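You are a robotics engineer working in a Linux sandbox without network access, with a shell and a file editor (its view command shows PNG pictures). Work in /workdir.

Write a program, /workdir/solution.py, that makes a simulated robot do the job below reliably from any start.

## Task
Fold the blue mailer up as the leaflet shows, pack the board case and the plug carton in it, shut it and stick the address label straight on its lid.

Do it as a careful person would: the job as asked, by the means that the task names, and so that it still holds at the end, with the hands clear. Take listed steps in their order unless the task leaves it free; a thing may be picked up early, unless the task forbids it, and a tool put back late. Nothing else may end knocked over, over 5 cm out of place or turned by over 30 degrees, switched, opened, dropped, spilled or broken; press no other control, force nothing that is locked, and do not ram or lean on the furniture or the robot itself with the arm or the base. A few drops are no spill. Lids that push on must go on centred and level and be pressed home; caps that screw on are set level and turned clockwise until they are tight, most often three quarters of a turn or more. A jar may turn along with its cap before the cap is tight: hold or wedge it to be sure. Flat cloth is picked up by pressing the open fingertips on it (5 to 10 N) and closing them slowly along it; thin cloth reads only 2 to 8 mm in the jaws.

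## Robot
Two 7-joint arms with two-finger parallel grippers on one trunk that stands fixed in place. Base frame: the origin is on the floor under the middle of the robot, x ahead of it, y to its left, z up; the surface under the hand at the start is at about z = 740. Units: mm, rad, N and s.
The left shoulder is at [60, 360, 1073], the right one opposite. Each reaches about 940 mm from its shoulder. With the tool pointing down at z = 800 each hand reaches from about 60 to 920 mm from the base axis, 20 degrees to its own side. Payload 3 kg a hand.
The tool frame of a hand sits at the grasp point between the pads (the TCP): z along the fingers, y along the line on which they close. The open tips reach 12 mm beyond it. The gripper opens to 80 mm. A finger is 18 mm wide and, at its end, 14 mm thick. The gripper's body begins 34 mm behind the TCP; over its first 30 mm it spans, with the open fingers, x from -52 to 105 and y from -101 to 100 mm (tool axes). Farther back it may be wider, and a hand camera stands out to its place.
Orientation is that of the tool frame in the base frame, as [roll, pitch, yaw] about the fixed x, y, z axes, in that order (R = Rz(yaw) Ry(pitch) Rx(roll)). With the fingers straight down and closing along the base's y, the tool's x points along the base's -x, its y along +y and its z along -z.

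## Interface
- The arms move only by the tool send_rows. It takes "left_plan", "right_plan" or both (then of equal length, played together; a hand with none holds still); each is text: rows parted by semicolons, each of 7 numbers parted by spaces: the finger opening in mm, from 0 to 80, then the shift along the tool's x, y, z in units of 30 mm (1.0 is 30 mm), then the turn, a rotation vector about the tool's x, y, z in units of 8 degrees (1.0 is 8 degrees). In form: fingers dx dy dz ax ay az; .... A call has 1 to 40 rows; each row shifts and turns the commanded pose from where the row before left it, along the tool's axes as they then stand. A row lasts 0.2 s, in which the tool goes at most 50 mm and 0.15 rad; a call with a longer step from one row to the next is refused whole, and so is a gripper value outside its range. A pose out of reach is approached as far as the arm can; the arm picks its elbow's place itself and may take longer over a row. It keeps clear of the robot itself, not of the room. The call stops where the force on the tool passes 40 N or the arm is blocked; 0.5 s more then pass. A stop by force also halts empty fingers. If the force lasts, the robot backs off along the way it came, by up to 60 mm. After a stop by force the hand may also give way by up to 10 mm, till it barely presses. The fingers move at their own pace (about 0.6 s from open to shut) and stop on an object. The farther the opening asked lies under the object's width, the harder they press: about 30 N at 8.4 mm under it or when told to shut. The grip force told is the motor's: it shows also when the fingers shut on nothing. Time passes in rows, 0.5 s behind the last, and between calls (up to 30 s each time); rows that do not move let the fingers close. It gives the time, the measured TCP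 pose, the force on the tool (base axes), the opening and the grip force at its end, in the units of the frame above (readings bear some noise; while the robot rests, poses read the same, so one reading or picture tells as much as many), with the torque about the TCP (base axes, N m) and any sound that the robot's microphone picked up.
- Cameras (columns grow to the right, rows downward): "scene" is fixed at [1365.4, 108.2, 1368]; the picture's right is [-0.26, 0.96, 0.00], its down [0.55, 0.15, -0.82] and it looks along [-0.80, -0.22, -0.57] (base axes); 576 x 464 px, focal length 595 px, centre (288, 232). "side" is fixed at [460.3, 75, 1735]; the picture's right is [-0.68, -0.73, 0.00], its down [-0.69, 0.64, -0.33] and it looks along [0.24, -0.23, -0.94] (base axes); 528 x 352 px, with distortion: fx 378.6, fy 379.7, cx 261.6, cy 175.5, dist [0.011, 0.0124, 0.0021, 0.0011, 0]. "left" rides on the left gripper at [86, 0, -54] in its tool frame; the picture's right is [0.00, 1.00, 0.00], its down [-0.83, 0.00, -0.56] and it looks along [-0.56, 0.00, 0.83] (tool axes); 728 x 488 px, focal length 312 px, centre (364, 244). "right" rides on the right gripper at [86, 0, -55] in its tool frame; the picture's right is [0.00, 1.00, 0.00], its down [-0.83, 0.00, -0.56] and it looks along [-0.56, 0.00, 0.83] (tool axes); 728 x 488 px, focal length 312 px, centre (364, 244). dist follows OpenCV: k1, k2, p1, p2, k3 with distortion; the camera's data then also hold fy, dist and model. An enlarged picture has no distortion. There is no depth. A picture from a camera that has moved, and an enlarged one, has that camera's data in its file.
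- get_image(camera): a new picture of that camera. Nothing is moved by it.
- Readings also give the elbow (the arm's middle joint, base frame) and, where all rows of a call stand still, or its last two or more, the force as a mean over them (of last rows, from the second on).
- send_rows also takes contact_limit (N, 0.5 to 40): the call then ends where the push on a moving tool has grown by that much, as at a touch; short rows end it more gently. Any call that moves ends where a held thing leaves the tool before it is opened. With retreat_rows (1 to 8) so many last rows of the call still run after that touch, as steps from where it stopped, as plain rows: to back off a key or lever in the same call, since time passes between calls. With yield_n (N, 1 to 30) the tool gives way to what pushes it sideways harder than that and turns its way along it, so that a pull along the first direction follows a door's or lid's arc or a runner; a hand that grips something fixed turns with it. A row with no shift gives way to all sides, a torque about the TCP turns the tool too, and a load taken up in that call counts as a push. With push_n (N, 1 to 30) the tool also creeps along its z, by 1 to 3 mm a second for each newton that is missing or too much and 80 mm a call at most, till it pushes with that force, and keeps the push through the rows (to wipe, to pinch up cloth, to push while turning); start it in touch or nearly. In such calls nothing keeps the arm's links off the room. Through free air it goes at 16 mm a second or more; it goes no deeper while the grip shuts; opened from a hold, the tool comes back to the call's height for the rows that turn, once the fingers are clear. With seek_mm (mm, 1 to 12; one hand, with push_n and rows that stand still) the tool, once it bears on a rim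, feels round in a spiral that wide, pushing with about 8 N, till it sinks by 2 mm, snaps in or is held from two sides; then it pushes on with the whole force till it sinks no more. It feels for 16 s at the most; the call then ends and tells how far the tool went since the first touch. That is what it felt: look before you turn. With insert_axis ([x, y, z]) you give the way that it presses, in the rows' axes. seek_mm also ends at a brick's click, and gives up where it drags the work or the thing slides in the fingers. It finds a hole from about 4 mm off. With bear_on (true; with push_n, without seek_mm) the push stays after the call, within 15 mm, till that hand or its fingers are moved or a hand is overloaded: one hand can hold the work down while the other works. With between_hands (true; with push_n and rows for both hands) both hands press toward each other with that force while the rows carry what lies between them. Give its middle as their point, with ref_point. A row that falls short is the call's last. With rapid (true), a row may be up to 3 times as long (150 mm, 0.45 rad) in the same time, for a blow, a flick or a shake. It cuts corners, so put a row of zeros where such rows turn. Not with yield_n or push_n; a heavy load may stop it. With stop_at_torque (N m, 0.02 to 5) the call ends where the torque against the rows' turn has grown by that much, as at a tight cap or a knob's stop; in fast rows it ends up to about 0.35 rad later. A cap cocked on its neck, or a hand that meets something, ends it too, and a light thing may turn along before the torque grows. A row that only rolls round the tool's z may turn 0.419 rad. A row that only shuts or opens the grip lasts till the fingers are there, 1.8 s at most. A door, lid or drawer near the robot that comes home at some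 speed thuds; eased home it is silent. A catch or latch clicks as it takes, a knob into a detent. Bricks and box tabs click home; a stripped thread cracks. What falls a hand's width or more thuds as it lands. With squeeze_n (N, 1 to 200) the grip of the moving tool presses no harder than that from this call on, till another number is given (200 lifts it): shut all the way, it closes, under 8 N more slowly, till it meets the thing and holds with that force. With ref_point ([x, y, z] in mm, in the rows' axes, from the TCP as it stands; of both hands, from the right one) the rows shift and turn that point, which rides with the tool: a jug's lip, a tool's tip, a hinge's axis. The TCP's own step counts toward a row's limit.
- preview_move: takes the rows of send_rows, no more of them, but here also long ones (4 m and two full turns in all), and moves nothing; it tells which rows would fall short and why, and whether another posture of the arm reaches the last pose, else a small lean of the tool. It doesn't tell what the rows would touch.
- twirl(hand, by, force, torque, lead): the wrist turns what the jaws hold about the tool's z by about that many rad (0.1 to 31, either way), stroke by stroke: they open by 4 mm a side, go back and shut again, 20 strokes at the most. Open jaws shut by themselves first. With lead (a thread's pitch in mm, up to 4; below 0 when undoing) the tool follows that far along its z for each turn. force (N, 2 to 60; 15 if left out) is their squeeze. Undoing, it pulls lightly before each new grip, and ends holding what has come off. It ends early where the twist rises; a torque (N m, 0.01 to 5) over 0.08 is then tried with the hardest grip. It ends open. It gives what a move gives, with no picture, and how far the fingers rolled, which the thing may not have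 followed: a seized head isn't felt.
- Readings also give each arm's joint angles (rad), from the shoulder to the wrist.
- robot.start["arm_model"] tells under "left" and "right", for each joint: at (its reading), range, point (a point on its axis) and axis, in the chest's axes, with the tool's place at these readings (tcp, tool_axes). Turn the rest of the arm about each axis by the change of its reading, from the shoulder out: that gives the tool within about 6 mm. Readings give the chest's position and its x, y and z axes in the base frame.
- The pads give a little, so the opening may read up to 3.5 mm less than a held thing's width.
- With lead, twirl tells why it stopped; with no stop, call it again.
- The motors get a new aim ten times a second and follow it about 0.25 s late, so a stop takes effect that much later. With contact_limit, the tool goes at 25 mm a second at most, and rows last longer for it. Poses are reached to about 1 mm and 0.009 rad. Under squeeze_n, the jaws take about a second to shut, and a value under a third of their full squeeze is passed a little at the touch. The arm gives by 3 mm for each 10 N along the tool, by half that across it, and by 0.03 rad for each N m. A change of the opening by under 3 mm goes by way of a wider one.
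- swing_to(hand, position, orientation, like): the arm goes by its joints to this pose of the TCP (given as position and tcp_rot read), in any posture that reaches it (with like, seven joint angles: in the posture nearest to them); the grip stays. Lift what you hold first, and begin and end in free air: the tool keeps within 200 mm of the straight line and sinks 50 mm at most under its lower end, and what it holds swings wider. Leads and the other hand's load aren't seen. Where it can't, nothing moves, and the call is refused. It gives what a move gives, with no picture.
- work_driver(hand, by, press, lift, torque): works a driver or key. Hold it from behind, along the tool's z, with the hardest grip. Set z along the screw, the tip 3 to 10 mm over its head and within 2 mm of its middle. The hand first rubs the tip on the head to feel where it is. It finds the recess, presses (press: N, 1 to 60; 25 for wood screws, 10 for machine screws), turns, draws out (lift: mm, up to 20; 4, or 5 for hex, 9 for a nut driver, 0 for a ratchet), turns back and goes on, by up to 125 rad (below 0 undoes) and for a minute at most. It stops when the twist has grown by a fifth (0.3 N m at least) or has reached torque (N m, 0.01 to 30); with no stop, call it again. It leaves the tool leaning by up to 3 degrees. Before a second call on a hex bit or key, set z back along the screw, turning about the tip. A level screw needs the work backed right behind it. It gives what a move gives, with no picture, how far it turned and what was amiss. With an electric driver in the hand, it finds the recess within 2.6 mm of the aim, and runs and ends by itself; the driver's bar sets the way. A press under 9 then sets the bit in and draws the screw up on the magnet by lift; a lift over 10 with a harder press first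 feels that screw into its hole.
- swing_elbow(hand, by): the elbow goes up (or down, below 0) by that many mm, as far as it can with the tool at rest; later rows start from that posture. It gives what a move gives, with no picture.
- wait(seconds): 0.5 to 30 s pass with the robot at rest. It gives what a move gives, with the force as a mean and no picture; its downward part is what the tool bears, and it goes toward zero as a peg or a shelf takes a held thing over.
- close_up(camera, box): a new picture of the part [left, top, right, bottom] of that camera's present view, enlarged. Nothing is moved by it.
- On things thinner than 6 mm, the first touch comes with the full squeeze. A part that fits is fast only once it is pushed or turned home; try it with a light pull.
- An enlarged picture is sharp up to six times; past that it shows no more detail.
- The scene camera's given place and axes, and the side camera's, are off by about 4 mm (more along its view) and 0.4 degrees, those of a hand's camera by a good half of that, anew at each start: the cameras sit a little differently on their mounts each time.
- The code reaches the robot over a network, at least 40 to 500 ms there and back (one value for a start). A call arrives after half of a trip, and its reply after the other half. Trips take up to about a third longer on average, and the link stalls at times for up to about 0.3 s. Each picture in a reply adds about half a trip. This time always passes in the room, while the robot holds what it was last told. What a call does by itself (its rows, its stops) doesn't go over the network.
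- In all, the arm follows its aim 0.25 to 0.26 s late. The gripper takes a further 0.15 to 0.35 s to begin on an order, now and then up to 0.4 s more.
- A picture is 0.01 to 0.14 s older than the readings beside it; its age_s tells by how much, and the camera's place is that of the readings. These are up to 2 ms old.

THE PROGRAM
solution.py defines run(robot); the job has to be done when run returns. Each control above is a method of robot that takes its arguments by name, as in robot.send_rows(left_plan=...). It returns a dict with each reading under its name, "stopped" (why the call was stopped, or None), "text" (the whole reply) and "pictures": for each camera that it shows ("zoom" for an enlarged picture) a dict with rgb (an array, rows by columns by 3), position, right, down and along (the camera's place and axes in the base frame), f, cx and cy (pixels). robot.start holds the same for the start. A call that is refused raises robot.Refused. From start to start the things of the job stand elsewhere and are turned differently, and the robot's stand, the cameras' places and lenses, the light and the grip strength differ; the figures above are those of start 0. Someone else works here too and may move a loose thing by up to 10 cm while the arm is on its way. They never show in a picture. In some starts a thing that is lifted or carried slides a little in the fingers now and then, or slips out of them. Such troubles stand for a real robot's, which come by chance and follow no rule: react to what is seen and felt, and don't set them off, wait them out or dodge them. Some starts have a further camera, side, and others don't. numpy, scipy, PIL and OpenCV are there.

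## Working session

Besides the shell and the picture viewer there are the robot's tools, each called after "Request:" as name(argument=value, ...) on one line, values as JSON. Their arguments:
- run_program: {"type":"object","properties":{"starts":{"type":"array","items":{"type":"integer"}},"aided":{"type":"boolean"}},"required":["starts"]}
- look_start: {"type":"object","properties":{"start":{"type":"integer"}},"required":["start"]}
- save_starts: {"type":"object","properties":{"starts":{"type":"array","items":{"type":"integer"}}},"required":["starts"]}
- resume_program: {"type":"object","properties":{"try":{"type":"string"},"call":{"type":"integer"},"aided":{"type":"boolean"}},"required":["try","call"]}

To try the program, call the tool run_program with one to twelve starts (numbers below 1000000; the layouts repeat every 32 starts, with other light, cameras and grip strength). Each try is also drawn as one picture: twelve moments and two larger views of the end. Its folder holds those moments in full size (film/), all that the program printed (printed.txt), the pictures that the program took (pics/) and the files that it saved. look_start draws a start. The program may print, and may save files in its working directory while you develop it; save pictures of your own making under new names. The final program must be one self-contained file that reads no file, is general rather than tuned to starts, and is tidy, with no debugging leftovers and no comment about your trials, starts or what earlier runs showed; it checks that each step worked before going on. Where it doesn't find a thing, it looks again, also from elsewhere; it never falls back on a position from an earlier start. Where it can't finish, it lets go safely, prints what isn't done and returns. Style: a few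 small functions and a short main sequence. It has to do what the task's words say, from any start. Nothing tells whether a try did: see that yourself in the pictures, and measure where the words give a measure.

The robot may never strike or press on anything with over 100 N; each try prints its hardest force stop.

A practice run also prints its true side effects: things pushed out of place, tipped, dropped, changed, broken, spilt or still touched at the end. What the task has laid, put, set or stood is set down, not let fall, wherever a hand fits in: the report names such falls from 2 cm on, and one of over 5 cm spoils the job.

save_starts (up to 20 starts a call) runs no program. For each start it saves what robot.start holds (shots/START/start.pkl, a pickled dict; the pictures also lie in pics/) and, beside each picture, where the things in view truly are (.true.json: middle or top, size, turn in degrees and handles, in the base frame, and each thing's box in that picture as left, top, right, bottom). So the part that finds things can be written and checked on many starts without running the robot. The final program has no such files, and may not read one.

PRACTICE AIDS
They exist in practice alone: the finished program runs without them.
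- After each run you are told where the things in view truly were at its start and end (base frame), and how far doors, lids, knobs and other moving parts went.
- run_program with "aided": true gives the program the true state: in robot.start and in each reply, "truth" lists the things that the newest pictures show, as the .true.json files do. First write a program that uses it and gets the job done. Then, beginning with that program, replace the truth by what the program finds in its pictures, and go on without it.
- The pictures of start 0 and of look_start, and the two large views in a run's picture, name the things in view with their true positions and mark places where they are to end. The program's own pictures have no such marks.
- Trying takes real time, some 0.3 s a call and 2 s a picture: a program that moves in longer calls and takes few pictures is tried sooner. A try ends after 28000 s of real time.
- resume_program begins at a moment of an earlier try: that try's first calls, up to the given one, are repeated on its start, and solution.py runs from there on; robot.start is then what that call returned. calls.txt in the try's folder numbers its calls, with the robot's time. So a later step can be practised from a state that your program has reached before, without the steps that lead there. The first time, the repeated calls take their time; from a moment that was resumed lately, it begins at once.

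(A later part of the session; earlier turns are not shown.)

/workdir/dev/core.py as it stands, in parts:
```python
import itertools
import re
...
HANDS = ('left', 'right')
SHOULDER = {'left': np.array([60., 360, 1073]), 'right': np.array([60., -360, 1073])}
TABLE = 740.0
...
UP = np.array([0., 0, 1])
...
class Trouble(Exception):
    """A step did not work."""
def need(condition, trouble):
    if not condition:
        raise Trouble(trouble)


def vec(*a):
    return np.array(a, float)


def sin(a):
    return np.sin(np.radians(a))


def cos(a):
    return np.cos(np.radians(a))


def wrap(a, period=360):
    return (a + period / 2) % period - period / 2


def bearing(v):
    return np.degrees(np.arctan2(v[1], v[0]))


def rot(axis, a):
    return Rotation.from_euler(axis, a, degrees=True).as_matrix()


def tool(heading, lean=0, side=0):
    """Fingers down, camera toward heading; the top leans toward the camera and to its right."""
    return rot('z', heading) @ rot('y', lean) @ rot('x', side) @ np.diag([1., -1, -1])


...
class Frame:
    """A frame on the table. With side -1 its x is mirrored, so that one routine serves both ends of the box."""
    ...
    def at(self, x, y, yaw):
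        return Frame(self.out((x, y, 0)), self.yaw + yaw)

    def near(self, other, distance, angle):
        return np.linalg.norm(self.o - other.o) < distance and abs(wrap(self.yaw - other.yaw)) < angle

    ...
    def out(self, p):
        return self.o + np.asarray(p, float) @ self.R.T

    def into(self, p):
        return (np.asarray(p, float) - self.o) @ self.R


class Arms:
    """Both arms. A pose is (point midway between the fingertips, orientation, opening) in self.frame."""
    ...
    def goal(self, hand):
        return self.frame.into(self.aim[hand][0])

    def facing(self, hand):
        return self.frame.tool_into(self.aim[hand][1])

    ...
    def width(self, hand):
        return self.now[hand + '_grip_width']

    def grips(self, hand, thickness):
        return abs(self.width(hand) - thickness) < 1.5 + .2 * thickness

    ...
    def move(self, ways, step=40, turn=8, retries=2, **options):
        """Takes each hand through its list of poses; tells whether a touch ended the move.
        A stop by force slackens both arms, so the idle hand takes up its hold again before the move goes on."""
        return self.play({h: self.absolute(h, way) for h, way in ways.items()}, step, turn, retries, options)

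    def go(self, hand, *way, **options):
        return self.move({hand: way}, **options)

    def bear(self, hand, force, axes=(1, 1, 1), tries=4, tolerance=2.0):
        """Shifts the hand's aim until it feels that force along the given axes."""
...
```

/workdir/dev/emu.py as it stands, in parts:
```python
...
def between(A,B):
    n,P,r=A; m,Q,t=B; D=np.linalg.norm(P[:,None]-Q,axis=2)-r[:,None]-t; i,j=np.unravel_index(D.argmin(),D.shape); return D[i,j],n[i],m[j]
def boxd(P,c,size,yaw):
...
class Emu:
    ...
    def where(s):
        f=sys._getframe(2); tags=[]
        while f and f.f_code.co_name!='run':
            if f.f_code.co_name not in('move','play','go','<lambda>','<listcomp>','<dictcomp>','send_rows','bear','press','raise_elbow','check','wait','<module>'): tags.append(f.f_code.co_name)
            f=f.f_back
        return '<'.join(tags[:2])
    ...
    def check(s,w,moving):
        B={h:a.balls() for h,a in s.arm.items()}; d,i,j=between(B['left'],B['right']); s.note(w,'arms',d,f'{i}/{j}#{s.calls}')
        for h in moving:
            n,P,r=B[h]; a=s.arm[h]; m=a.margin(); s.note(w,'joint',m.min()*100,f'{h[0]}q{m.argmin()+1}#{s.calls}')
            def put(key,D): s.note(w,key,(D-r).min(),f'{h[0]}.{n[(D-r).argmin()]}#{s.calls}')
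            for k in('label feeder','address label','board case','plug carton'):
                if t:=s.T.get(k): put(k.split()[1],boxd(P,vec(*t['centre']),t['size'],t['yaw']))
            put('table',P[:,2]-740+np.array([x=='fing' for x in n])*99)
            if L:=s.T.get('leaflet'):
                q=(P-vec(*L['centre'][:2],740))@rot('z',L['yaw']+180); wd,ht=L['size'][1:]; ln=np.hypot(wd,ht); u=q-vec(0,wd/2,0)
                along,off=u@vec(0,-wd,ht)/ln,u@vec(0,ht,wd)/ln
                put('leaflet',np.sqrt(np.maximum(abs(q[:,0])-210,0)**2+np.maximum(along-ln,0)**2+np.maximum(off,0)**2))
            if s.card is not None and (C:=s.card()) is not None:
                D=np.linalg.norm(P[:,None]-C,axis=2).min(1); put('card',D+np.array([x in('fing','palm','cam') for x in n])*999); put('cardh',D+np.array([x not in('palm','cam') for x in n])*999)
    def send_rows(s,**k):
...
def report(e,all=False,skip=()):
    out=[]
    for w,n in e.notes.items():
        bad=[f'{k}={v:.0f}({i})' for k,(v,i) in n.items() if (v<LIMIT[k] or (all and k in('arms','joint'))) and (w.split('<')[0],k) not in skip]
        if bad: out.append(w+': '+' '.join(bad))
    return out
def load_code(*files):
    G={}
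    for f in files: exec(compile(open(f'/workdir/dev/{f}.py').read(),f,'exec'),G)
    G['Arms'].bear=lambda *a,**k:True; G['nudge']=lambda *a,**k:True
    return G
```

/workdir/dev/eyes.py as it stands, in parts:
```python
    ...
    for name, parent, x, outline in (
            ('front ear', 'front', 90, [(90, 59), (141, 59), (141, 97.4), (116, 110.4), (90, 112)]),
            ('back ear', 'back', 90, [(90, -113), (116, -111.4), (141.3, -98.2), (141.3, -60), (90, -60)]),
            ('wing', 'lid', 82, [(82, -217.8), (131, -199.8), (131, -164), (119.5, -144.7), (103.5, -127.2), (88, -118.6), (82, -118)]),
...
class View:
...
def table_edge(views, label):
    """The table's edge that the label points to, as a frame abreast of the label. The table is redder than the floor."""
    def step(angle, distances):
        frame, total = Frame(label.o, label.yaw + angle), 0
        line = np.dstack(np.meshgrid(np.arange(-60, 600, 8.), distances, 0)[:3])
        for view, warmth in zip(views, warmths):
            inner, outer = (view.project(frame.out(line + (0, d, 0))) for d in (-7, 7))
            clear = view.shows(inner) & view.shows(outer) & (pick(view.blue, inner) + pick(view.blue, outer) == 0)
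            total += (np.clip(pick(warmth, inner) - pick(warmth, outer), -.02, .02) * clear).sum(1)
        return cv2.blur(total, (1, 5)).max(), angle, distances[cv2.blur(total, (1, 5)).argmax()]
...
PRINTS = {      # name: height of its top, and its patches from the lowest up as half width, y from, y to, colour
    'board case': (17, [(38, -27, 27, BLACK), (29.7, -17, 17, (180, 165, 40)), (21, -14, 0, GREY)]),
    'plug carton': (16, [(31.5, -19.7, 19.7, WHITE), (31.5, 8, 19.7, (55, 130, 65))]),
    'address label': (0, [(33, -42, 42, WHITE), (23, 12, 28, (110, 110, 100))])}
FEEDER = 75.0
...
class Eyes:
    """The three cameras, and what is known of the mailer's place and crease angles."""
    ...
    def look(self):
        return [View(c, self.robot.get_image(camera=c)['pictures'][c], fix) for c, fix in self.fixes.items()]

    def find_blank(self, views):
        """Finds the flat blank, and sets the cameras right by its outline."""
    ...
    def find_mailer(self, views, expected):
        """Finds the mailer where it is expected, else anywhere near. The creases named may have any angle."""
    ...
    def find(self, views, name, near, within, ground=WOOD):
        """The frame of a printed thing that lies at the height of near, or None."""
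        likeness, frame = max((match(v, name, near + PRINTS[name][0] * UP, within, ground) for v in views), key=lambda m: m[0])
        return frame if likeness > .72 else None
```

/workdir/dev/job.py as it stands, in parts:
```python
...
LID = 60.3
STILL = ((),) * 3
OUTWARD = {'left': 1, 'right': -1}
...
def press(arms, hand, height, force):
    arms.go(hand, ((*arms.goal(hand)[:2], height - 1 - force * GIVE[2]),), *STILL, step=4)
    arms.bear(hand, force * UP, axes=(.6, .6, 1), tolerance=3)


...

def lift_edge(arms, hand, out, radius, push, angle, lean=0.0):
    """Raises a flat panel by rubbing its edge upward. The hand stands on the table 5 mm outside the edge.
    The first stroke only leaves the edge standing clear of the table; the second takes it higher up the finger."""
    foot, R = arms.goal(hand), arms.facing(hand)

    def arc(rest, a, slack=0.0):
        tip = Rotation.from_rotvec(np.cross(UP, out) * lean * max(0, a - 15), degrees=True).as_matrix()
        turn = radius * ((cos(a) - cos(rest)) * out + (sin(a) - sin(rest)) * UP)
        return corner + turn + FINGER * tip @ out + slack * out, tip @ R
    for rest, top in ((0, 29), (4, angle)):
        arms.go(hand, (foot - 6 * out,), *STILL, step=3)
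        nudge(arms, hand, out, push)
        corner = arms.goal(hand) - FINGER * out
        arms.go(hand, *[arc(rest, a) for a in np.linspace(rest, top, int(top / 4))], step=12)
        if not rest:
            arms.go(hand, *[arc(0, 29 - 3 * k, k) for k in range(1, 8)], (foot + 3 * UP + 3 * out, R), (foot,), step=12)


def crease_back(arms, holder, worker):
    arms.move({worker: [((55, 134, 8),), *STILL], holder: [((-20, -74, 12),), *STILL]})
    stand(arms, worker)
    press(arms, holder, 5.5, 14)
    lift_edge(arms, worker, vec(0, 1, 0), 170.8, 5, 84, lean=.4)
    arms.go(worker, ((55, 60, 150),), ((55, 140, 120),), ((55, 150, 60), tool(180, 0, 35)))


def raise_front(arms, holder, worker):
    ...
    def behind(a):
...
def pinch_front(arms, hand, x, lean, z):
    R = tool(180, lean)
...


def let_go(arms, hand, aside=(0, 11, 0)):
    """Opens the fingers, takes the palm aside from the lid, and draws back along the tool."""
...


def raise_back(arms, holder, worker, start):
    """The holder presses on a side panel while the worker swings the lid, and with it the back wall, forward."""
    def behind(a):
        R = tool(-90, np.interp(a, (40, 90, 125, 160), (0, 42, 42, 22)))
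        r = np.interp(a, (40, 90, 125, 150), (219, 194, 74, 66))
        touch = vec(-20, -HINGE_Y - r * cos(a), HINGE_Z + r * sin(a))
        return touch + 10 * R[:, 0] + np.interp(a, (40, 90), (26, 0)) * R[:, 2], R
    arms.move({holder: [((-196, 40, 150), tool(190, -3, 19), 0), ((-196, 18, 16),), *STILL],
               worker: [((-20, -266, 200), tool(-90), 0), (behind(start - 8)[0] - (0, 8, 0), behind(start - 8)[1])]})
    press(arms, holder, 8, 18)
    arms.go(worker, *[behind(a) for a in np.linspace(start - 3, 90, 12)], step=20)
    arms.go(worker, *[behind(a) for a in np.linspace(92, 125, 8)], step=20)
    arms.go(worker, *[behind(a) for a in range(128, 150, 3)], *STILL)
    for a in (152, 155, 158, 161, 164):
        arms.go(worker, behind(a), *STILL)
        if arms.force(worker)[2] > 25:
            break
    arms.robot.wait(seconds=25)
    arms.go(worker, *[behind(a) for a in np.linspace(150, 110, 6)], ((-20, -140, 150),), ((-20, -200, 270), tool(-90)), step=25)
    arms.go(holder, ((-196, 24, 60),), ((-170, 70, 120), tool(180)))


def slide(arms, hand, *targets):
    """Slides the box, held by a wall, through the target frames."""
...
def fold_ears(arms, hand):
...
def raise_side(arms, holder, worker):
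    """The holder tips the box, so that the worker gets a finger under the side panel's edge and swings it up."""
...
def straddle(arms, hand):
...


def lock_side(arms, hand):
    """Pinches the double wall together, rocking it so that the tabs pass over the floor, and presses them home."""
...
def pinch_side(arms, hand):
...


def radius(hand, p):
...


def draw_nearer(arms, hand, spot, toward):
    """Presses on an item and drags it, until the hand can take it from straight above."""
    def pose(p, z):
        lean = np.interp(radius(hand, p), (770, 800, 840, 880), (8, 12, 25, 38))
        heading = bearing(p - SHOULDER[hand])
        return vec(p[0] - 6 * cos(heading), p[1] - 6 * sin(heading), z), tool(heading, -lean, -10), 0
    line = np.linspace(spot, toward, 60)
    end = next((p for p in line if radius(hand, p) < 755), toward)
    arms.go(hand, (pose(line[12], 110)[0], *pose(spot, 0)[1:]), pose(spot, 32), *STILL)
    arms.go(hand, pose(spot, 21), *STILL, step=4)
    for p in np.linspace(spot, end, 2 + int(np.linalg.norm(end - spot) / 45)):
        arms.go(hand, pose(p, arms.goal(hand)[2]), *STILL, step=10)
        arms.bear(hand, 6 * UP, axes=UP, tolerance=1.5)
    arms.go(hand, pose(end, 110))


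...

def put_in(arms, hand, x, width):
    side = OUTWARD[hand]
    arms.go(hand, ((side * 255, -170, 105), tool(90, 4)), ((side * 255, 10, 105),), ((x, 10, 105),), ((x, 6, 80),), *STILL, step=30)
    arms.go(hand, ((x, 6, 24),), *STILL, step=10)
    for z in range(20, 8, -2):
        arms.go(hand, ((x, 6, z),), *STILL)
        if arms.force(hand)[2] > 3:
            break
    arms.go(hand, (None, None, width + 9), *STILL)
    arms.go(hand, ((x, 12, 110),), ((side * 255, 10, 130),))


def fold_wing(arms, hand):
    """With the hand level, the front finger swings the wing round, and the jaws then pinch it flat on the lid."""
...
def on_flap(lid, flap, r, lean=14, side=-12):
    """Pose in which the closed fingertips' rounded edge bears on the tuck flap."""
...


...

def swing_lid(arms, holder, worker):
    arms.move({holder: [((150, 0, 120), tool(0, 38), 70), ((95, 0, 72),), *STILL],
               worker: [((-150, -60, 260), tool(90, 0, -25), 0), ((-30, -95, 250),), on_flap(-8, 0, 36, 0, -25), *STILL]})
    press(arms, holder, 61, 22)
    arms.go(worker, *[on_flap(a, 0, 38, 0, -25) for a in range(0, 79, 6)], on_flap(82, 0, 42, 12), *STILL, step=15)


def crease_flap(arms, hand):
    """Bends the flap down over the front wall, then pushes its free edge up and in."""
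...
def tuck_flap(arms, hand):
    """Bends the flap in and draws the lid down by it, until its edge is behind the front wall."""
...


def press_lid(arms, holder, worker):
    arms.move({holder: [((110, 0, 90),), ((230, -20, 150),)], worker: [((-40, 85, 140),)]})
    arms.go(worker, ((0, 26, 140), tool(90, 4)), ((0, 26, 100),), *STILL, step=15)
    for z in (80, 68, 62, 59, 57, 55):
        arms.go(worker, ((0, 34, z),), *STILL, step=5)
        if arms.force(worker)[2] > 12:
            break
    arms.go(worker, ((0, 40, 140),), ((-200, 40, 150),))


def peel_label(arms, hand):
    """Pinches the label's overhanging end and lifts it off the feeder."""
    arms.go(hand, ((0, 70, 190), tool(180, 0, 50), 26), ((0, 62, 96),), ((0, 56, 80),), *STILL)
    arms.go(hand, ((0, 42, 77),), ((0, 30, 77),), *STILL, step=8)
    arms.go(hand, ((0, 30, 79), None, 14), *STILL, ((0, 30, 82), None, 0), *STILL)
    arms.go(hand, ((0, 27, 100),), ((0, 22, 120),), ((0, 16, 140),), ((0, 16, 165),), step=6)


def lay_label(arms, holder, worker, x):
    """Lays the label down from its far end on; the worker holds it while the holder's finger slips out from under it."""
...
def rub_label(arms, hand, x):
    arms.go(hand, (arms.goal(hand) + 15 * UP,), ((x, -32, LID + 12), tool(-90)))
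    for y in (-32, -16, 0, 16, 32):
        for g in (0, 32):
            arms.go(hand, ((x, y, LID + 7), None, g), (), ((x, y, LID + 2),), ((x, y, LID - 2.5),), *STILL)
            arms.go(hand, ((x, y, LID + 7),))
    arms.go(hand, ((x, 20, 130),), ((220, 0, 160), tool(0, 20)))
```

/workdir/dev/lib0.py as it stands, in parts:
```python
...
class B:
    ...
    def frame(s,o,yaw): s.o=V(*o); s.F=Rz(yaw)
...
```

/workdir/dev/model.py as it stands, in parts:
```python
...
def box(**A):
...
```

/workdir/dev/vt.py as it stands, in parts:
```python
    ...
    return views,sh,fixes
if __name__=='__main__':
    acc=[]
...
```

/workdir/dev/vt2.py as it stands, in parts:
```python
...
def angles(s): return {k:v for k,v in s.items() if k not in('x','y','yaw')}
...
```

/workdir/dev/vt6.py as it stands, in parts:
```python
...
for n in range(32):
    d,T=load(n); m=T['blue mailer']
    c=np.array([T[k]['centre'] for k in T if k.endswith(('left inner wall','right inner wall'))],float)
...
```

```bash
cd /workdir/dev && python3 - <<'E'
s=open('job.py').read()
def sub(a,b):
    global s
    assert a in s,a; s=s.replace(a,b)
sub("(behind(start - 8)[0] - (0, 8, 0), behind(start - 8)[1])","(behind(start - 3)[0] - (0, 6, 0), behind(start - 3)[1])")
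a=s.index('def draw_nearer'); b=s.index('def put_in')
s=s[:a]+'''def reaching(hand, p, z):
    """Pose for closed fingers over a far point; the tool leans toward the shoulder no more than it must."""
    lean, heading = np.interp(radius(hand, p), (770, 800, 840, 880), (8, 12, 25, 38)), bearing(p - SHOULDER[hand])
    return vec(p[0] - 6 * cos(heading), p[1] - 6 * sin(heading), z), tool(heading, -lean, -10), 0


def draw_nearer(arms, hand, spot, end):
    """Presses on an item and drags it."""
    arms.go(hand, reaching(hand, spot, 32), *STILL)
    arms.go(hand, reaching(hand, spot, 21), *STILL, step=4)
    for p in np.linspace(spot, end, 2 + int(np.linalg.norm(end - spot) / 45)):
        arms.go(hand, reaching(hand, p, arms.goal(hand)[2]), *STILL, step=10)
        arms.bear(hand, 6 * UP, axes=UP, tolerance=1.5)
    arms.go(hand, reaching(hand, end, 110), *STILL)


def above(hand, item, z):
    """Pose from which the jaws close across an item, with the camera on the shoulder's side."""
    back = bearing(SHOULDER[hand] - item.o)
    heading = back + wrap(item.yaw - back, 180)
    return vec(item.o[0] + 7 * cos(heading), item.o[1] + 7 * sin(heading), z), tool(heading, 4), 80


def take(arms, hand, item):
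    arms.go(hand, above(hand, item, 30), *STILL)
    arms.go(hand, above(hand, item, 6), *STILL, step=8)
    arms.go(hand, (None, None, 0), *STILL)
    arms.go(hand, above(hand, item, 105)[:2], *STILL, step=20)


'''+s[b:]
sub("""    arms.go(hand, ((x, 6, 24),), *STILL, step=10)
    for z in range(20, 8, -2):""","""    need(arms.grips(hand, width), 'the item has slipped out of the fingers')
    arms.go(hand, ((x, 6, 24),), *STILL, step=10)
    for z in range(19, 8, -2):""")
sub("""    arms.go(hand, ((x, 12, 110),), ((side * 255, 10, 130),))
""","""    arms.go(hand, ((x, 12, 75),), ((x, 16, 110), None, 80), *STILL)
""")
sub('''def swing_lid(arms, holder, worker):
    arms.move({holder: [((150, 0, 120), tool(0, 38), 70), ((95, 0, 72),), *STILL],
               worker: [((-150, -60, 260), tool(90, 0, -25), 0), ((-30, -95, 250),), on_flap(-8, 0, 36, 0, -25), *STILL]})
    press(arms, holder, 61, 22)
    arms.go(worker, *[on_flap(a, 0, 38, 0, -25) for a in range(0, 79, 6)], on_flap(82, 0, 42, 12), *STILL, step=15)
''','''def hold_wall_down(arms, holder):
    arms.go(holder, ((150, 0, 120), tool(0, 38), 70), ((95, 0, 72),), *STILL)
    press(arms, holder, 61, 22)


def swing_lid(arms, hand, start):
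    arms.go(hand, ((-150, -60, 260), tool(90, 0, -25), 0), ((-30, -95, 250),), on_flap(start - 8, 0, 36, 0, -25), *STILL)
    arms.go(hand, *[on_flap(a, 0, 38, 0, -25) for a in np.arange(start, 79, 6)], on_flap(82, 0, 42, 12), *STILL, step=15)
''')
sub("((-200, 40, 150),))","((-200, 40, 150), tool(150), 80), *STILL)")
sub("""    arms.go(hand, ((0, 70, 190), tool(180, 0, 50), 26), ((0, 62, 96),), ((0, 56, 80),), *STILL)
""","""    arms.go(hand, ((0, 62, 96), None, 26), ((0, 56, 80),), *STILL)
""")
sub("((0, 30, 82), None, 0)","((0, 30, 84), None, 0)")
sub("((220, 0, 160), tool(0, 20)))","((170, 20, 160), tool(0, 0), 80), *STILL)")
open('job.py','w').write(s)
E
cat > steps.py <<'E'


# ---------------------------------------------------------------- the steps: look, act, look again

FLOOR = Frame((0, 0, TABLE), 0)
LABEL = 'address label'
LABEL_X = -19       # where the leaflet shows the label on the lid


def look_round(arms, eyes):
    """Gives pictures from where the hands are, and then from two other places of the hands that are free."""
    yield eyes.look()
    free = [h for h in HANDS if arms.goal(h)[2] > 95]
    for turn in (20, -20) if free else ():
        home = {h: [(arms.goal(h), arms.facing(h))] for h in free}
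        arms.move({h: [(p + 30 * UP, rot('z', turn) @ R), *STILL] for h, [(p, R)] in home.items()})
        views = eyes.look()
        arms.move(home)
        yield views


def see_mailer(arms, eyes, expected={}):
    """Finds the mailer and works in its frame from now on; gives its crease angles."""
    need(any(eyes.find_mailer(views, expected) for views in look_round(arms, eyes)), 'the mailer is not to be seen')
    arms.frame = eyes.box(arms.frame.side)
    return eyes.shape


def see(arms, eyes, name, near, within, ground=WOOD):
    found = next(filter(None, (eyes.find(views, name, near, within, ground) for views in look_round(arms, eyes))), None)
    need(found, f'the {name} is not to be seen')
    return found


def survey(arms, eyes):
    """Finds the blank, sets the cameras right on it, and gives the table's frame."""
    for shift in (0, 60, -60):
        if eyes.find_blank(eyes.look()):
            break
        arms.frame = FLOOR
        arms.move({h: [((520 + shift, 300 * OUTWARD[h], 300), tool(180, -10), 80), *STILL] for h in HANDS})
    else:
        raise Trouble('the blank is not to be seen')
    middle, views = eyes.box().out((0, -50, 0)), []
    arms.frame = Frame(middle, bearing(middle) / 2)
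    for x, y, z, turn in ((0, 130, 200, 0), (50, 115, 170, 80)):
        arms.move({h: [((x, OUTWARD[h] * y, z), tool(180 - OUTWARD[h] * turn, 20), 80), *STILL] for h in HANDS})
        views += eyes.look()
    need(eyes.find_blank(views), 'the blank has moved')
    label = eyes.find(views, LABEL, middle + FEEDER * UP, 500) or see(arms, eyes, LABEL, middle + FEEDER * UP, 500)
    eyes.table = table_edge(views, label)
    eyes.label = label


def hands_at_blank(arms, eyes):
    """The hand on the front wall's side, then the one on the lid's side."""
    side = 1 if cos(eyes.shape['yaw'] - eyes.table.yaw) > 0 else -1
    arms.frame = eyes.box(side)
    return HANDS[::side]


def fold_front(arms, eyes):
    worker, holder = hands_at_blank(arms, eyes)
    for _ in range(3):
        aimed_at = arms.frame
        arms.move({worker: [((55, 134, 60), tool(180, 0, 2), 0), *STILL], holder: [((-20, -74, 60), tool(-90, 22), 60), *STILL]})
        see_mailer(arms, eyes)
        if arms.frame.near(aimed_at, 8, 3):
            break
    crease_back(arms, holder, worker)
    raise_front(arms, holder, worker)
    need(see_mailer(arms, eyes, {'front': 86, 'back': 30})['front'] > 70, 'the front wall has sprung back')


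def fold_back(arms, eyes):
    holder, worker = hands_at_blank(arms, eyes)
    raise_back(arms, holder, worker, min(eyes.shape['back'], 80))
    ears = {('back ear', s): -40 for s in (1, -1)}
    need(see_mailer(arms, eyes, {'front': 72, 'back': 92, **ears})['back'] > 78, 'the back wall has sprung back')


def place_mailer(arms, eyes, hand, *places):
    """Slides the mailer through places in the table's frame."""
    turns = 360 * round((arms.frame.yaw - eyes.table.yaw - places[0][2]) / 360 + .1)
    slide(arms, hand, *[eyes.table.at(x, y, yaw + turns) for x, y, yaw in places])
    eyes.shape.update(x=arms.frame.o[0], y=arms.frame.o[1], yaw=arms.frame.yaw)


def check_place(arms, eyes, expected={}):
    wanted = arms.frame
    see_mailer(arms, eyes, expected)
    need(arms.frame.near(wanted, 25, 12), 'the mailer has not followed the hand')


def turn_sideways(arms, eyes):
    """Turns the front wall away from the robot, so that each hand has one end of the box before it."""
    hand, _ = hands_at_blank(arms, eyes)
    pinch_front(arms, hand, -62, 26, 35)
    yaw = wrap(arms.frame.yaw - eyes.table.yaw)
    place_mailer(arms, eyes, hand, *[(155, -115, yaw - 25), (160, -115, -90)] * (yaw > -60), (235, -112, -90))
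    let_go(arms, hand)
    check_place(arms, eyes, {'front': 86})


def hold_front(arms, eyes, side):
    """The hand from the other end holds the front wall; gives the hand that is free to work at this end."""
    holder, worker = HANDS[::side]
    arms.frame = eyes.box(side)
    if not arms.grips(holder, 3.5):
        pinch_front(arms, holder, *((-60, 28, 35) if side > 0 else (-52, 34, 40)))
        arms.bear(holder, 8 * UP)
    return holder, worker


def turn_ears_in(arms, eyes, side):
    _, worker = hold_front(arms, eyes, side)
    fold_ears(arms, worker)
    ears = {('front ear', side): 90, ('back ear', side): 87}
    shape = see_mailer(arms, eyes, {**ears, 'front': 90, 'back': 86})
    need(min(shape[ear] for ear in ears) > 55, 'an ear has sprung back')


def roll_side(arms, eyes, side):
    holder, worker = hold_front(arms, eyes, side)
    if eyes.shape['side', side] < 25:
        raise_side(arms, holder, worker)
        straddle(arms, worker)
    else:
        arms.go(worker, ((88, 20, 110), tool(90, 23), 70), ((84, 6, 40),), ((84, 6, 34), None, 34), *STILL, step=15)
    lock_side(arms, worker)
    eyes.shape.update({(name, side): 90 for name in ('front ear', 'back ear', 'rim', 'lining')})
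    need(see_mailer(arms, eyes, {('side', side): 90})['side', side] > 80 and arms.clicks > 1, 'the tabs have not clicked home')
    let_go(arms, holder)
    arms.go(holder, ((-170, 70, 150), tool(150, 20)), *STILL)
    see_mailer(arms, eyes)


def turn_round(arms, eyes):
    """Turns the open front to the robot and draws the box near, away from the items."""
    arms.frame = eyes.box()
    arms.go('left', ((-260, 0, 200), tool(180)))
    pinch_side(arms, 'right')
    place_mailer(arms, eyes, 'right', (200, -115, -270), (480 - eyes.table.o[0], -115, -270))
    let_go(arms, 'right', aside=(0, 0, 0))
    arms.go('right', ((60, 30, 115), tool(90, 5)), ((-220, 20, 125), tool(150, 10), 80))
    arms.go('left', ((220, 20, 135), tool(30, 10), 80), *STILL)
    check_place(arms, eyes)


def beside_lid(arms, eyes, hand):
    arms.frame = eyes.box()
    arms.go(hand, ((OUTWARD[hand] * 255, -170, 115), tool(90), 80), *STILL)


def fetch(arms, eyes, name):
    """Brings a hand over the item, dragging the item nearer first where it lies too far off."""
    for hand in HANDS:
        beside_lid(arms, eyes, hand)
    item = see(arms, eyes, name, eyes.table.out((380, -220, 0)), 330)
    hand = 'left' if eyes.box().into(item.o)[0] > 0 else 'right'
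    arms.frame = FLOOR
    for _ in range(6):
        far = radius(hand, item.o) > 775
        line = np.linspace(item.o, eyes.table.out((300, -70 if hand == 'left' else -330, 0)), 60)
        arms.go(hand, (reaching(hand, line[12], 110)[0], reaching(hand, item.o, 0)[1], 80) if far else above(hand, item, 105), *STILL)
        aimed_at, item = item, see(arms, eyes, name, item.o, 150)
        if item.near(aimed_at, 15, 20):
            if not far:
                return hand, item
            end = next((p for p in line if radius(hand, p) < 755), line[-1])
            draw_nearer(arms, hand, item.o, end)
            item = see(arms, eyes, name, end, 150)
    raise Trouble(f'the {name} does not come within reach')


def pack(arms, eyes, name, x, width):
    hand, item = fetch(arms, eyes, name)
    take(arms, hand, item)
    need(arms.grips(hand, width), f'the {name} has slipped out of the fingers')
    arms.frame = eyes.box()
    put_in(arms, hand, x, width)
    inside = arms.frame.into(see(arms, eyes, name, arms.frame.out((x, 0, CARD)), 60, BLUE).o)
    arms.go(hand, ((OUTWARD[hand] * 255, 10, 130),), *STILL)
    need(abs(inside[0] - x) < 15, f'the {name} is not at its place in the box')
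    see_mailer(arms, eyes)


def turn_wing_in(arms, eyes, side):
    worker, holder = HANDS[::side]
    arms.frame = eyes.box(side)
    arms.go(holder, ((-200, 50, 135), tool(180, 10)), ((-40, 70, 135),))
    pinch_front(arms, holder, -25, 10, 38)
    if side > 0:
        place_mailer(arms, eyes, holder, (140, -115, -270))
    arms.bear(holder, 8 * UP)
    see_mailer(arms, eyes)
    fold_wing(arms, worker)
    let_go(arms, holder)
    arms.go(holder, ((-60, 70, 135),), ((-215, 30, 150), None, 80), *STILL)
    need(see_mailer(arms, eyes, {('wing', side): 100})['wing', side] > 80, 'a wing has sprung back')


def shut_lid(arms, eyes):
    arms.frame = eyes.box()
    arms.go('right', ((-200, 30, 260), tool(120)))
    hold_wall_down(arms, 'left')
    swing_lid(arms, 'right', eyes.shape['lid'])
    crease_flap(arms, 'right')
    tuck_flap(arms, 'right')
    press_lid(arms, 'left', 'right')
    eyes.shape.update({('wing', 1): 90, ('wing', -1): 90})
    need(see_mailer(arms, eyes, {'lid': 90, 'flap': 88})['lid'] > 82, 'the lid has not stayed shut')


def stick_label(arms, eyes):
    for _ in range(3):
        arms.frame = eyes.label
        arms.go('right', ((0, 70, 190), tool(180, 0, 50), 80), *STILL)
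        seen = see(arms, eyes, LABEL, eyes.label.o + FEEDER * UP, 130)
        eyes.label = Frame(seen.o, eyes.label.yaw + wrap(seen.yaw - eyes.label.yaw, 180))
        if eyes.label.near(arms.frame, 10, 5):
            break
    arms.frame = eyes.label
    peel_label(arms, 'right')
    need(not eyes.find(eyes.look(), LABEL, eyes.label.o + FEEDER * UP, 10), 'the label has stayed on its feeder')
    see_mailer(arms, eyes)
    lay_label(arms, 'right', 'left', LABEL_X)
    rub_label(arms, 'left', LABEL_X)
    need(see_mailer(arms, eyes)['lid'] > 82, 'the lid has opened')
    label = see(arms, eyes, LABEL, arms.frame.out((LABEL_X, 0, LID + 2)), 50, BLUE)
    need(abs(wrap(label.yaw - arms.frame.yaw, 180)) < 8, 'the label is askew')


def back_off(arms):
    """Sets down what a hand still holds, opens the fingers and takes both hands clear."""
    arms.frame = FLOOR
    for hand in HANDS:
        if arms.aim[hand][2] == 0 and arms.width(hand) > 30:
            arms.go(hand, ((*arms.goal(hand)[:2], 4),), step=10, contact_limit=5)
        arms.go(hand, (None, None, arms.width(hand) + 12), *STILL)
        p, rise = arms.goal(hand), -arms.facing(hand)[:, 2]
        arms.go(hand, (p + np.clip(130 - p[2], 0, 80) * rise,), ((None, None, 80)), *STILL, step=15)


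STEPS = (('looking over the table', survey),
         ('raising the front wall', fold_front),
         ('raising the back wall', fold_back),
         ('turning the box sideways', turn_sideways),
         ('turning the first ears in', turn_ears_in, 1),
         ('rolling the first side wall', roll_side, 1),
         ('turning the other ears in', turn_ears_in, -1),
         ('rolling the other side wall', roll_side, -1),
         ('turning the box round', turn_round),
         ('packing the board case', pack, 'board case', -29, 54),
         ('packing the plug carton', pack, 'plug carton', 37, 40),
         ('turning the first wing in', turn_wing_in, 1),
         ('turning the other wing in', turn_wing_in, -1),
         ('shutting the lid', shut_lid),
         ('sticking the label on', stick_label))


def run(robot):
    arms, eyes = Arms(robot), Eyes(robot)
    for number, (name, step, *details) in enumerate(STEPS):
        for attempt in range(3):
            try:
                if attempt and number:
                    see_mailer(arms, eyes)
                step(arms, eyes, *details)
                break
            except (Trouble, robot.Refused) as trouble:
                print(f'Trouble in {name}: {trouble}')
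                with contextlib.suppress(Trouble, robot.Refused):
                    back_off(arms)
        else:
            return print('Not done: ' + ', '.join(step[0] for step in STEPS[number:]))
    print('The mailer is packed, shut and labelled.')
E
sed -i 's/^import itertools/import contextlib\nimport itertools/' core.py; sed -n 1,60p model.py
```

```text
import sys; sys.path.insert(0,'/workdir/dev')
from clear import *
def fill(poly,d=3):
    poly=np.array(poly,float); lo,hi=poly.min(0),poly.max(0)
    G=np.stack(np.meshgrid(np.arange(lo[0],hi[0],d),np.arange(lo[1],hi[1],d)),-1).reshape(-1,2)
    G=G[[cv2.pointPolygonTest(poly.astype('f4'),tuple(map(float,g)),False)>=0 for g in G]]
    E=np.vstack([np.linspace(a,b,int(np.linalg.norm(a-b)/d)+2) for a,b in zip(poly,np.roll(poly,1,0))])
    P=np.vstack([G,E]); return np.c_[P,np.full(len(P),1.5)]
def rect(x0,x1,y0,y1): return [(x0,y0),(x1,y0),(x1,y1),(x0,y1)]
PAN={'floor':(None,None,None,rect(-93,93,-56,56)),'F':('floor',(0,56.3),(1,0),rect(-89.5,89.5,56.3,114.5)),'B':('floor',(0,-56.3),(-1,0),rect(-89.5,89.5,-116,-56.3)),
 'L':('B',(0,-116),(-1,0),rect(-82,82,-225,-116)),'T':('L',(0,-225),(-1,0),rect(-76.5,76.5,-275,-225))}
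for s,n in((1,'l'),(-1,'r')):
    PAN['ef'+n]=('F',(s*90,0),(0,-s),[(s*90,59),(s*141,59),(s*141,97),(s*116,110),(s*90,112)])
    PAN['eb'+n]=('B',(s*90,0),(0,-s),[(s*90,-59),(s*141,-59),(s*141,-97),(s*116,-110),(s*90,-112)])
    PAN['w'+n]=('L',(s*82,0),(0,-s),[(s*82,-117),(s*105,-124),(s*123,-141),(s*131,-163),(s*131,-198),(s*82,-216)])
    PAN['O'+n]=('floor',(s*93.3,0),(0,-s),rect(s*93.3,s*152.4,-57,57))
    PAN['T'+n]=('O'+n,(s*152.4,0),(0,-s),rect(s*152.4,s*158.5,-54,54))
    PAN['I'+n]=('T'+n,(s*158.5,0),(0,-s),[(s*158.5,-53),(s*216,-50),(s*216,50),(s*158.5,53)])
PTS={k:fill(v[3]) for k,v in PAN.items()}
def box(**A):
    out={}
    for k in PAN:
        P=PTS[k]; j=k
        while PAN[j][0]:
            par,o,ax,_=PAN[j]; o=vec(*o,1.5)
            P=o+Rotation.from_rotvec(vec(*ax,0)*A.get(j,0),degrees=True).apply(P-o); j=par
        out[k]=P
    return out
def parts(g):
    return {'fing+':(-9,9,g/2,g/2+14,-24,0),'fing-':(-9,9,-g/2-14,-g/2,-24,0),'knuck+':(-10,10,g/2+2,g/2+25,-46,-30),'knuck-':(-10,10,-g/2-25,-g/2-2,-46,-30),'palm':(-18,18,-101,101,-112,-46),'block':(-52,-30,-13,13,-94,-54),'cam':(72,106,-13,13,-96,-57),'l7':(-44,44,-44,44,-187,-120),'wrist':(-58,58,-58,58,-330,-187)}
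def gaps(p,R,g,things,skip=(),n=3):
    """smallest gaps between the hand's parts and named point clouds"""
    o=[]
    for k,P in things.items():
        Q=(P-vec(*p))@R
        for name,b in parts(g).items():
            if (name[:4],k) in skip or name[:4] in skip: continue
            if name in('l7','wrist'):
                q=np.c_[np.hypot(Q[:,0],Q[:,1])-b[1],np.abs(Q[:,2]-(b[4]+b[5])/2)-(b[5]-b[4])/2]
            else:
                b=np.reshape(b,(3,2)); q=np.abs(Q-b.mean(1))-(b[:,1]-b[:,0])/2
            o.append(((np.linalg.norm(np.maximum(q,0),axis=1)+np.minimum(q.max(1),0)).min(),name,k))
    o.append(((vec(*p)+hand_points(g)[:-60]@R.T)[np.abs(hand_points(g)[:-60,2])>45][:,2].min(),'body','table'))
    return [(round(a),b,c) for a,b,c in sorted(o)[:n]]
def wrist(h,p,R):
    """capsules (a,b,r) of the wrist links, base frame"""
    z=R[:,2]; c=p-222*z; W=c
    for _ in range(4):
        d=W-SHOULDER[h]; L=np.linalg.norm(d); d/=L; L=min(L,719); x=(326**2-393**2+L*L)/(2*L); n=vec(0,0,1)-d*d[2]; n/=np.linalg.norm(n)
        E=SHOULDER[h]+x*d+np.sqrt(max(0,326**2-x*x))*n
        u=E-W; u=u-z*(u@z); u/=np.linalg.norm(u); W=c+88*u
    a=np.cross(z,u); f=(E-W)/np.linalg.norm(E-W)
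    return [(W-5*a,W+80*a,54),(c+20*z,c-40*z,48),(W+90*a,W+70*a+180*f,40),(W+180*f,E,58),(c+60*z,c+35*z,44)]
def capdist(C,P):
    o=[]
    for a,b,r in C:
        t=np.clip((P-a)@(b-a)/((b-a)@(b-a)),0,1); o.append(np.linalg.norm(P-a-t[:,None]*(b-a),axis=1).min()-r)
    return min(o)
def capcap(C,D): return min(capdist(C,np.linspace(a,b,12))-r for a,b,r in D)
```

```bash
cd /workdir/dev && python3 - <<'E'
s=open('steps.py').read()
s=s.replace("""                    see_mailer(arms, eyes)
                step(""","""                    see_mailer(arms, eyes, {k: eyes.shape[k] for k in ('front', 'back', 'lid', 'flap', ('side', 1), ('side', -1))})
                step(""")
open('steps.py','w').write(s)
E
cat > c9.py <<'E'
from emu import *
import model
from scipy.spatial import cKDTree
G=load_code('core','eyes','job','steps'); Frame=G['Frame']
NAMES={'F':'front','B':'back','L':'lid','T':'flap'}
for n,s in(('l',1),('r',-1)): NAMES.update({'ef'+n:('front ear',s),'eb'+n:('back ear',s),'w'+n:('wing',s),'O'+n:('side',s),'T'+n:('rim',s),'I'+n:('lining',s)})
EDGE={14:((314,131),45.5),21:((410,120),0),27:((276,305),45)}
def sim(n,upto=99,all=False):
    e=Emu(n); T=e.T; cache={}
    def fr(k): return Frame((*T[k]['centre'][:2],740),T[k]['yaw']%360-180)
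    class Fake(G['Eyes']):
        def look(s): e.t+=2; return []
        def find_blank(s,v): f=fr('blue mailer'); s.shape={**dict.fromkeys(G['PANELS'],0.),'x':f.o[0],'y':f.o[1],'yaw':f.yaw}; return True
        def find_mailer(s,v,ex): s.shape.update(ex); return True
        def find(s,v,name,near,within,ground=None):
            if ground==G['BLUE']: return Frame(near,s.shape['yaw'])
            return fr(name) if name in T else None
    def table_edge(v,label):
        if n in EDGE: return Frame((*EDGE[n][0],740),EDGE[n][1])
        F=fr('leaflet'); return Frame(F.out((F.into(label.o)[0],553,0)),F.yaw)
    G['table_edge']=table_edge
    if n in EDGE: E=table_edge(0,0); T['leaflet']=dict(centre=E.out((285,-553,133)),yaw=E.yaw+180,size=[420,192,266])
    a=G['Arms'](e); eyes=Fake(e); held=set()
    def grips(h,t):
        return a.aim[h][2]==0 and a.goal(h)[2]<110 and (t>5 or abs(a.goal(h)[1]-56.3)<1)
    a.grips=grips
    def card():
        if not eyes.shape or e.where().startswith(('raise_back','swing_lid','crease_flap','tuck_flap','press_lid','raise_front','lift_edge')): return None
        key=tuple(eyes.shape[v] for v in NAMES.values())
        if key not in cache: cache[key]=np.vstack(list(model.box(**dict(zip(NAMES,key))).values()))[::5]
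        if e.where().startswith('slide'):
            h=next(h for h in HANDS if a.aim[h][2]==0 and e.arm[h].p[2]<800); m=e.arm[h]
            if 'grip' not in cache: b=eyes.box(); cache['grip']=(b.out(cache[key])-m.p)@m.R
            return cache['grip']@m.R.T+m.p
        cache.pop('grip',0); return eyes.box().out(cache[key])
    e.card=card; orig={k:G[k] for k in('draw_nearer','take','lock_side','peel_label')}
    def draw(arms,hand,spot,end):
        k=min(('board case','plug carton'),key=lambda k:np.linalg.norm(fr(k).o-spot) if k in T else 1e9); t=T.pop(k); orig['draw_nearer'](arms,hand,spot,end); T[k]={**t,'centre':[*end[:2],748]}
    def take(arms,hand,item):
        T.pop(min(('board case','plug carton'),key=lambda k:np.linalg.norm(fr(k).o-item.o) if k in T else 1e9)); e.used.append(hand[0]); orig['take'](arms,hand,item)
    def lock(arms,hand): orig['lock_side'](arms,hand); arms.clicks=2
    def peel(arms,hand): T.pop('address label'); orig['peel_label'](arms,hand)
    G.update(draw_nearer=draw,take=take,lock_side=lock,peel_label=peel); e.used=[]; out=[]
    try:
        for name,step,*d in G['STEPS'][:upto]:
            e.notes.clear(); step(a,eyes,*d)
            out+=[f"  {step.__name__}{d[-1] if d else ''} "+r.replace('<'+step.__name__,'') for r in report(e,all,SKIP)]
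    except G['Trouble'] as t: out.append(f'  TROUBLE {step.__name__} {t}')
    finally: G.update(orig)
    print(f'== {n} t{e.t:.0f} calls {e.calls}',e.used,*out,sep='\n' if out else ' ',flush=True); return e
SKIP={(w,'cardh') for w in('fold_ears','raise_side','straddle','lock_side','fold_wing','put_in','hold_wall_down')}
if __name__=='__main__':
    for n in sys.argv[1:]: e=sim(int(n))
    if len(sys.argv)==2: print({k:round(v) for k,v in e.times.items()})
E
time python3 c9.py 0
```

```text
Traceback (most recent call last):
  File "/workdir/dev/c9.py", line 53, in <module>
    for n in sys.argv[1:]: e=sim(int(n))
                             ~~~^^^^^^^^
  File "/workdir/dev/c9.py", line 46, in sim
    e.notes.clear(); step(a,eyes,*d)
                     ~~~~^^^^^^^^^^^
  File "steps", line 194, in turn_wing_in
  File "steps", line 85, in place_mailer
  File "job", line 124, in slide
  File "core", line 213, in go
  File "core", line 210, in move
  File "core", line 170, in play
  File "/workdir/dev/emu.py", line 98, in send_rows
    if moving: s.check(w,moving)
               ~~~~~~~^^^^^^^^^^
  File "/workdir/dev/emu.py", line 85, in check
    if s.card is not None and (C:=s.card()) is not None:
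                                  ~~~~~~^^
  File "/workdir/dev/c9.py", line 32, in card
    h=next(h for h in HANDS if a.aim[h][2]==0 and e.arm[h].p[2]<800); m=e.arm[h]
StopIteration

real	0m39.:00s
user	0m29.634s
sys	0m8.708s
```

```bash
cd /workdir/dev && export OMP_NUM_THREADS=1 OPENBLAS_NUM_THREADS=1 && python3 - <<'E'
s=open('c9.py').read()
s=s.replace("h=next(h for h in HANDS if a.aim[h][2]==0 and e.arm[h].p[2]<800)","h=min(HANDS,key=lambda h:a.aim[h][0][2])")
open('c9.py','w').write(s)
s=open('emu.py').read()
s=s.replace("D=np.linalg.norm(P[:,None]-C,axis=2).min(1)","D=cdist(P,C).min(1)").replace("D=np.linalg.norm(P[:,None]-Q,axis=2)-r","D=cdist(P,Q)-r").replace("from clear import *","from clear import *\nfrom scipy.spatial.distance import cdist")
open('emu.py','w').write(s)
E
time python3 c9.py 0
```

```text
== 0 t1066 calls 375
['r', 'r']
  fold_front lift_edge<crease_back: arms=35(cam/wrist#17)
  fold_front raise_front: arms=8(wrist/wrist#25) table=-1(l.palm#25)
  fold_back raise_back: arms=40(palm/palm#39)
  turn_sideways slide<place_mailer: reach=-83(l#46) joint=0(lq5#44)
  turn_sideways let_go: reach=-96(l#48) joint=0(lq5#48) card=-1(l.l7#48) cardh=-19(l.palm#48)
  turn_ears_in1 pinch_front<hold_front: reach=-96(l#49) joint=0(lq5#49) card=-5(l.l7#50) cardh=-19(l.palm#49)
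  turn_ears_in1 fold_ears: arms=17(cam/palm#61) card=4(r.wrist#61)
  roll_side1 raise_side: reach=-82(l#71) joint=0(lq5#67) card=4(l.l7#71)
  roll_side1 straddle: arms=39(cam/palm#78)
  roll_side1 lock_side<lock: arms=37(cam/palm#80)
  roll_side1 let_go: reach=-94(l#101) joint=0(lq5#101) card=12(l.l7#101) cardh=-11(l.palm#101)
  roll_side1 roll_side<sim: reach=-160(l#102) joint=0(lq5#102) cardh=-9(l.palm#102)
  turn_ears_in-1 fold_ears: reach=-215(l#122) joint=0(lq5#105) table=4(l.palm#121) card=-30(l.l7#122)
  roll_side-1 raise_side: reach=-172(l#134) joint=0(lq5#128) card=-2(l.l7#134)
  roll_side-1 straddle: reach=-192(l#137) joint=0(lq5#135) card=-15(l.l7#138)
  roll_side-1 lock_side<lock: reach=-216(l#149) joint=0(lq5#139) card=-15(l.l7#142)
  turn_round turn_round<sim: reach=-350(r#174) jump=-72(rq7#174) arms=-84(l6/l6#174) joint=0(lq5#162) cardh=3(r.cam#174)
  turn_round slide<place_mailer: reach=-186(r#171) jump=-59(rq5#168) arms=-58(palm/l6#171) joint=0(rq2#168)
  turn_round let_go: reach=-198(r#173) arms=-65(l6/l6#173) joint=2(rq4#173) cardh=3(r.palm#173)
  pack54 beside_lid<fetch: reach=-307(r#178) jump=-56(rq5#178) joint=0(lq5#176)
  pack54 fetch: reach=-156(r#179) joint=2(rq4#179)
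  pack54 draw_nearer<draw: reach=-63(r#187) jump=-148(rq5#181) joint=0(rq2#181)
  pack54 take<take: reach=-34(r#192) joint=0(rq2#190)
  pack54 put_in: reach=-353(r#212) joint=0(rq2#198)
  pack54 pack<sim: reach=-337(r#214) joint=2(rq4#214)
  pack40 beside_lid<fetch: joint=0(lq5#216) reach=-282(r#217)
  pack40 fetch: reach=-156(r#218) joint=2(rq4#218)
  pack40 draw_nearer<draw: reach=-84(r#224) jump=-119(rq5#220) joint=2(rq4#220)
  pack40 take<take: reach=-53(r#231) joint=2(rq4#228)
  pack40 put_in: reach=-313(r#232) jump=-117(rq5#236) arms=31(palm/palm#244) joint=2(rq4#232)
  pack40 pack<sim: reach=-335(r#245) jump=-57(rq5#245) joint=2(rq4#245) cardh=-5(r.cam#245)
  turn_wing_in1 turn_wing_in<sim: reach=-367(r#246) jump=-67(rq5#246) joint=2(rq4#246) cardh=-10(r.palm#274)
  turn_wing_in1 pinch_front: reach=-276(r#247) jump=-113(rq3#247) joint=2(rq4#247) cardh=-19(r.palm#247)
  turn_wing_in1 slide<place_mailer: reach=-259(r#249) joint=2(rq4#249) cardh=-8(r.palm#249)
  turn_wing_in1 fold_wing: reach=-226(l#250) arms=-31(palm/cam#268) joint=0(lq5#250)
  turn_wing_in1 let_go: reach=-228(r#273) jump=-69(rq3#273) joint=2(rq4#273) cardh=-17(r.palm#273)
  turn_wing_in-1 turn_wing_in<sim: reach=-53(l#290) joint=0(lq5#275)
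  turn_wing_in-1 pinch_front: reach=-33(l#276) joint=0(lq5#276) card=5(l.wrist#277)
  turn_wing_in-1 fold_wing: reach=-252(r#279) jump=-111(rq5#278) joint=2(rq4#278)
  turn_wing_in-1 let_go: reach=-40(l#289) joint=0(lq5#288) card=5(l.wrist#288)
  shut_lid shut_lid<sim: reach=-229(r#291) jump=-83(rq5#291) joint=2(rq4#291)
  shut_lid hold_wall_down: reach=-46(l#292) joint=0(lq5#292)
  shut_lid swing_lid: reach=-285(r#298) arms=29(palm/palm#298) joint=2(rq4#296)
  shut_lid crease_flap: reach=-305(r#307) arms=37(palm/palm#299) joint=2(rq4#299)
  shut_lid tuck_flap: reach=-289(r#317) joint=2(rq4#308)
  shut_lid press_lid: reach=-291(r#318) arms=30(fing/palm#327) joint=0(lq5#318)
  stick_label stick_label<sim: reach=-338(r#329) joint=2(rq4#329)
  stick_label peel_label<peel: reach=-337(r#331) joint=2(rq4#331)
  stick_label lay_label: reach=-434(r#350) jump=-60(rq3#352) joint=0(lq5#344) cardh=-17(l.cam#346)
  stick_label rub_label: reach=-176(l#354) joint=0(lq5#354) cardh=-8(l.cam#354)
{'survey': 7, 'elbow': 74, 'fold_front': 4, 'crease_back': 6, 'stand': 8, 'lift_edge': 15, 'raise_front': 32, 'wait': 87, 'raise_back': 32, 'pinch_front': 21, 'slide': 53, 'let_go': 19, 'fold_ears': 99, 'raise_side': 45, 'straddle': 16, 'lock_side': 82, 'roll_side': 6, 'turn_round': 9, 'pinch_side': 6, 'beside_lid': 11, 'fetch': 27, 'draw_nearer': 26, 'take': 16, 'put_in': 48, 'pack': 6, 'turn_wing_in': 12, 'fold_wing': 53, 'shut_lid': 3, 'hold_wall_down': 5, 'swing_lid': 13, 'crease_flap': 25, 'tuck_flap': 21, 'press_lid': 20, 'stick_label': 4, 'peel_label': 11, 'lay_label': 32, 'rub_label': 40}
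real	0m15.481s
user	0m15.355s
sys	0m0.104s
```

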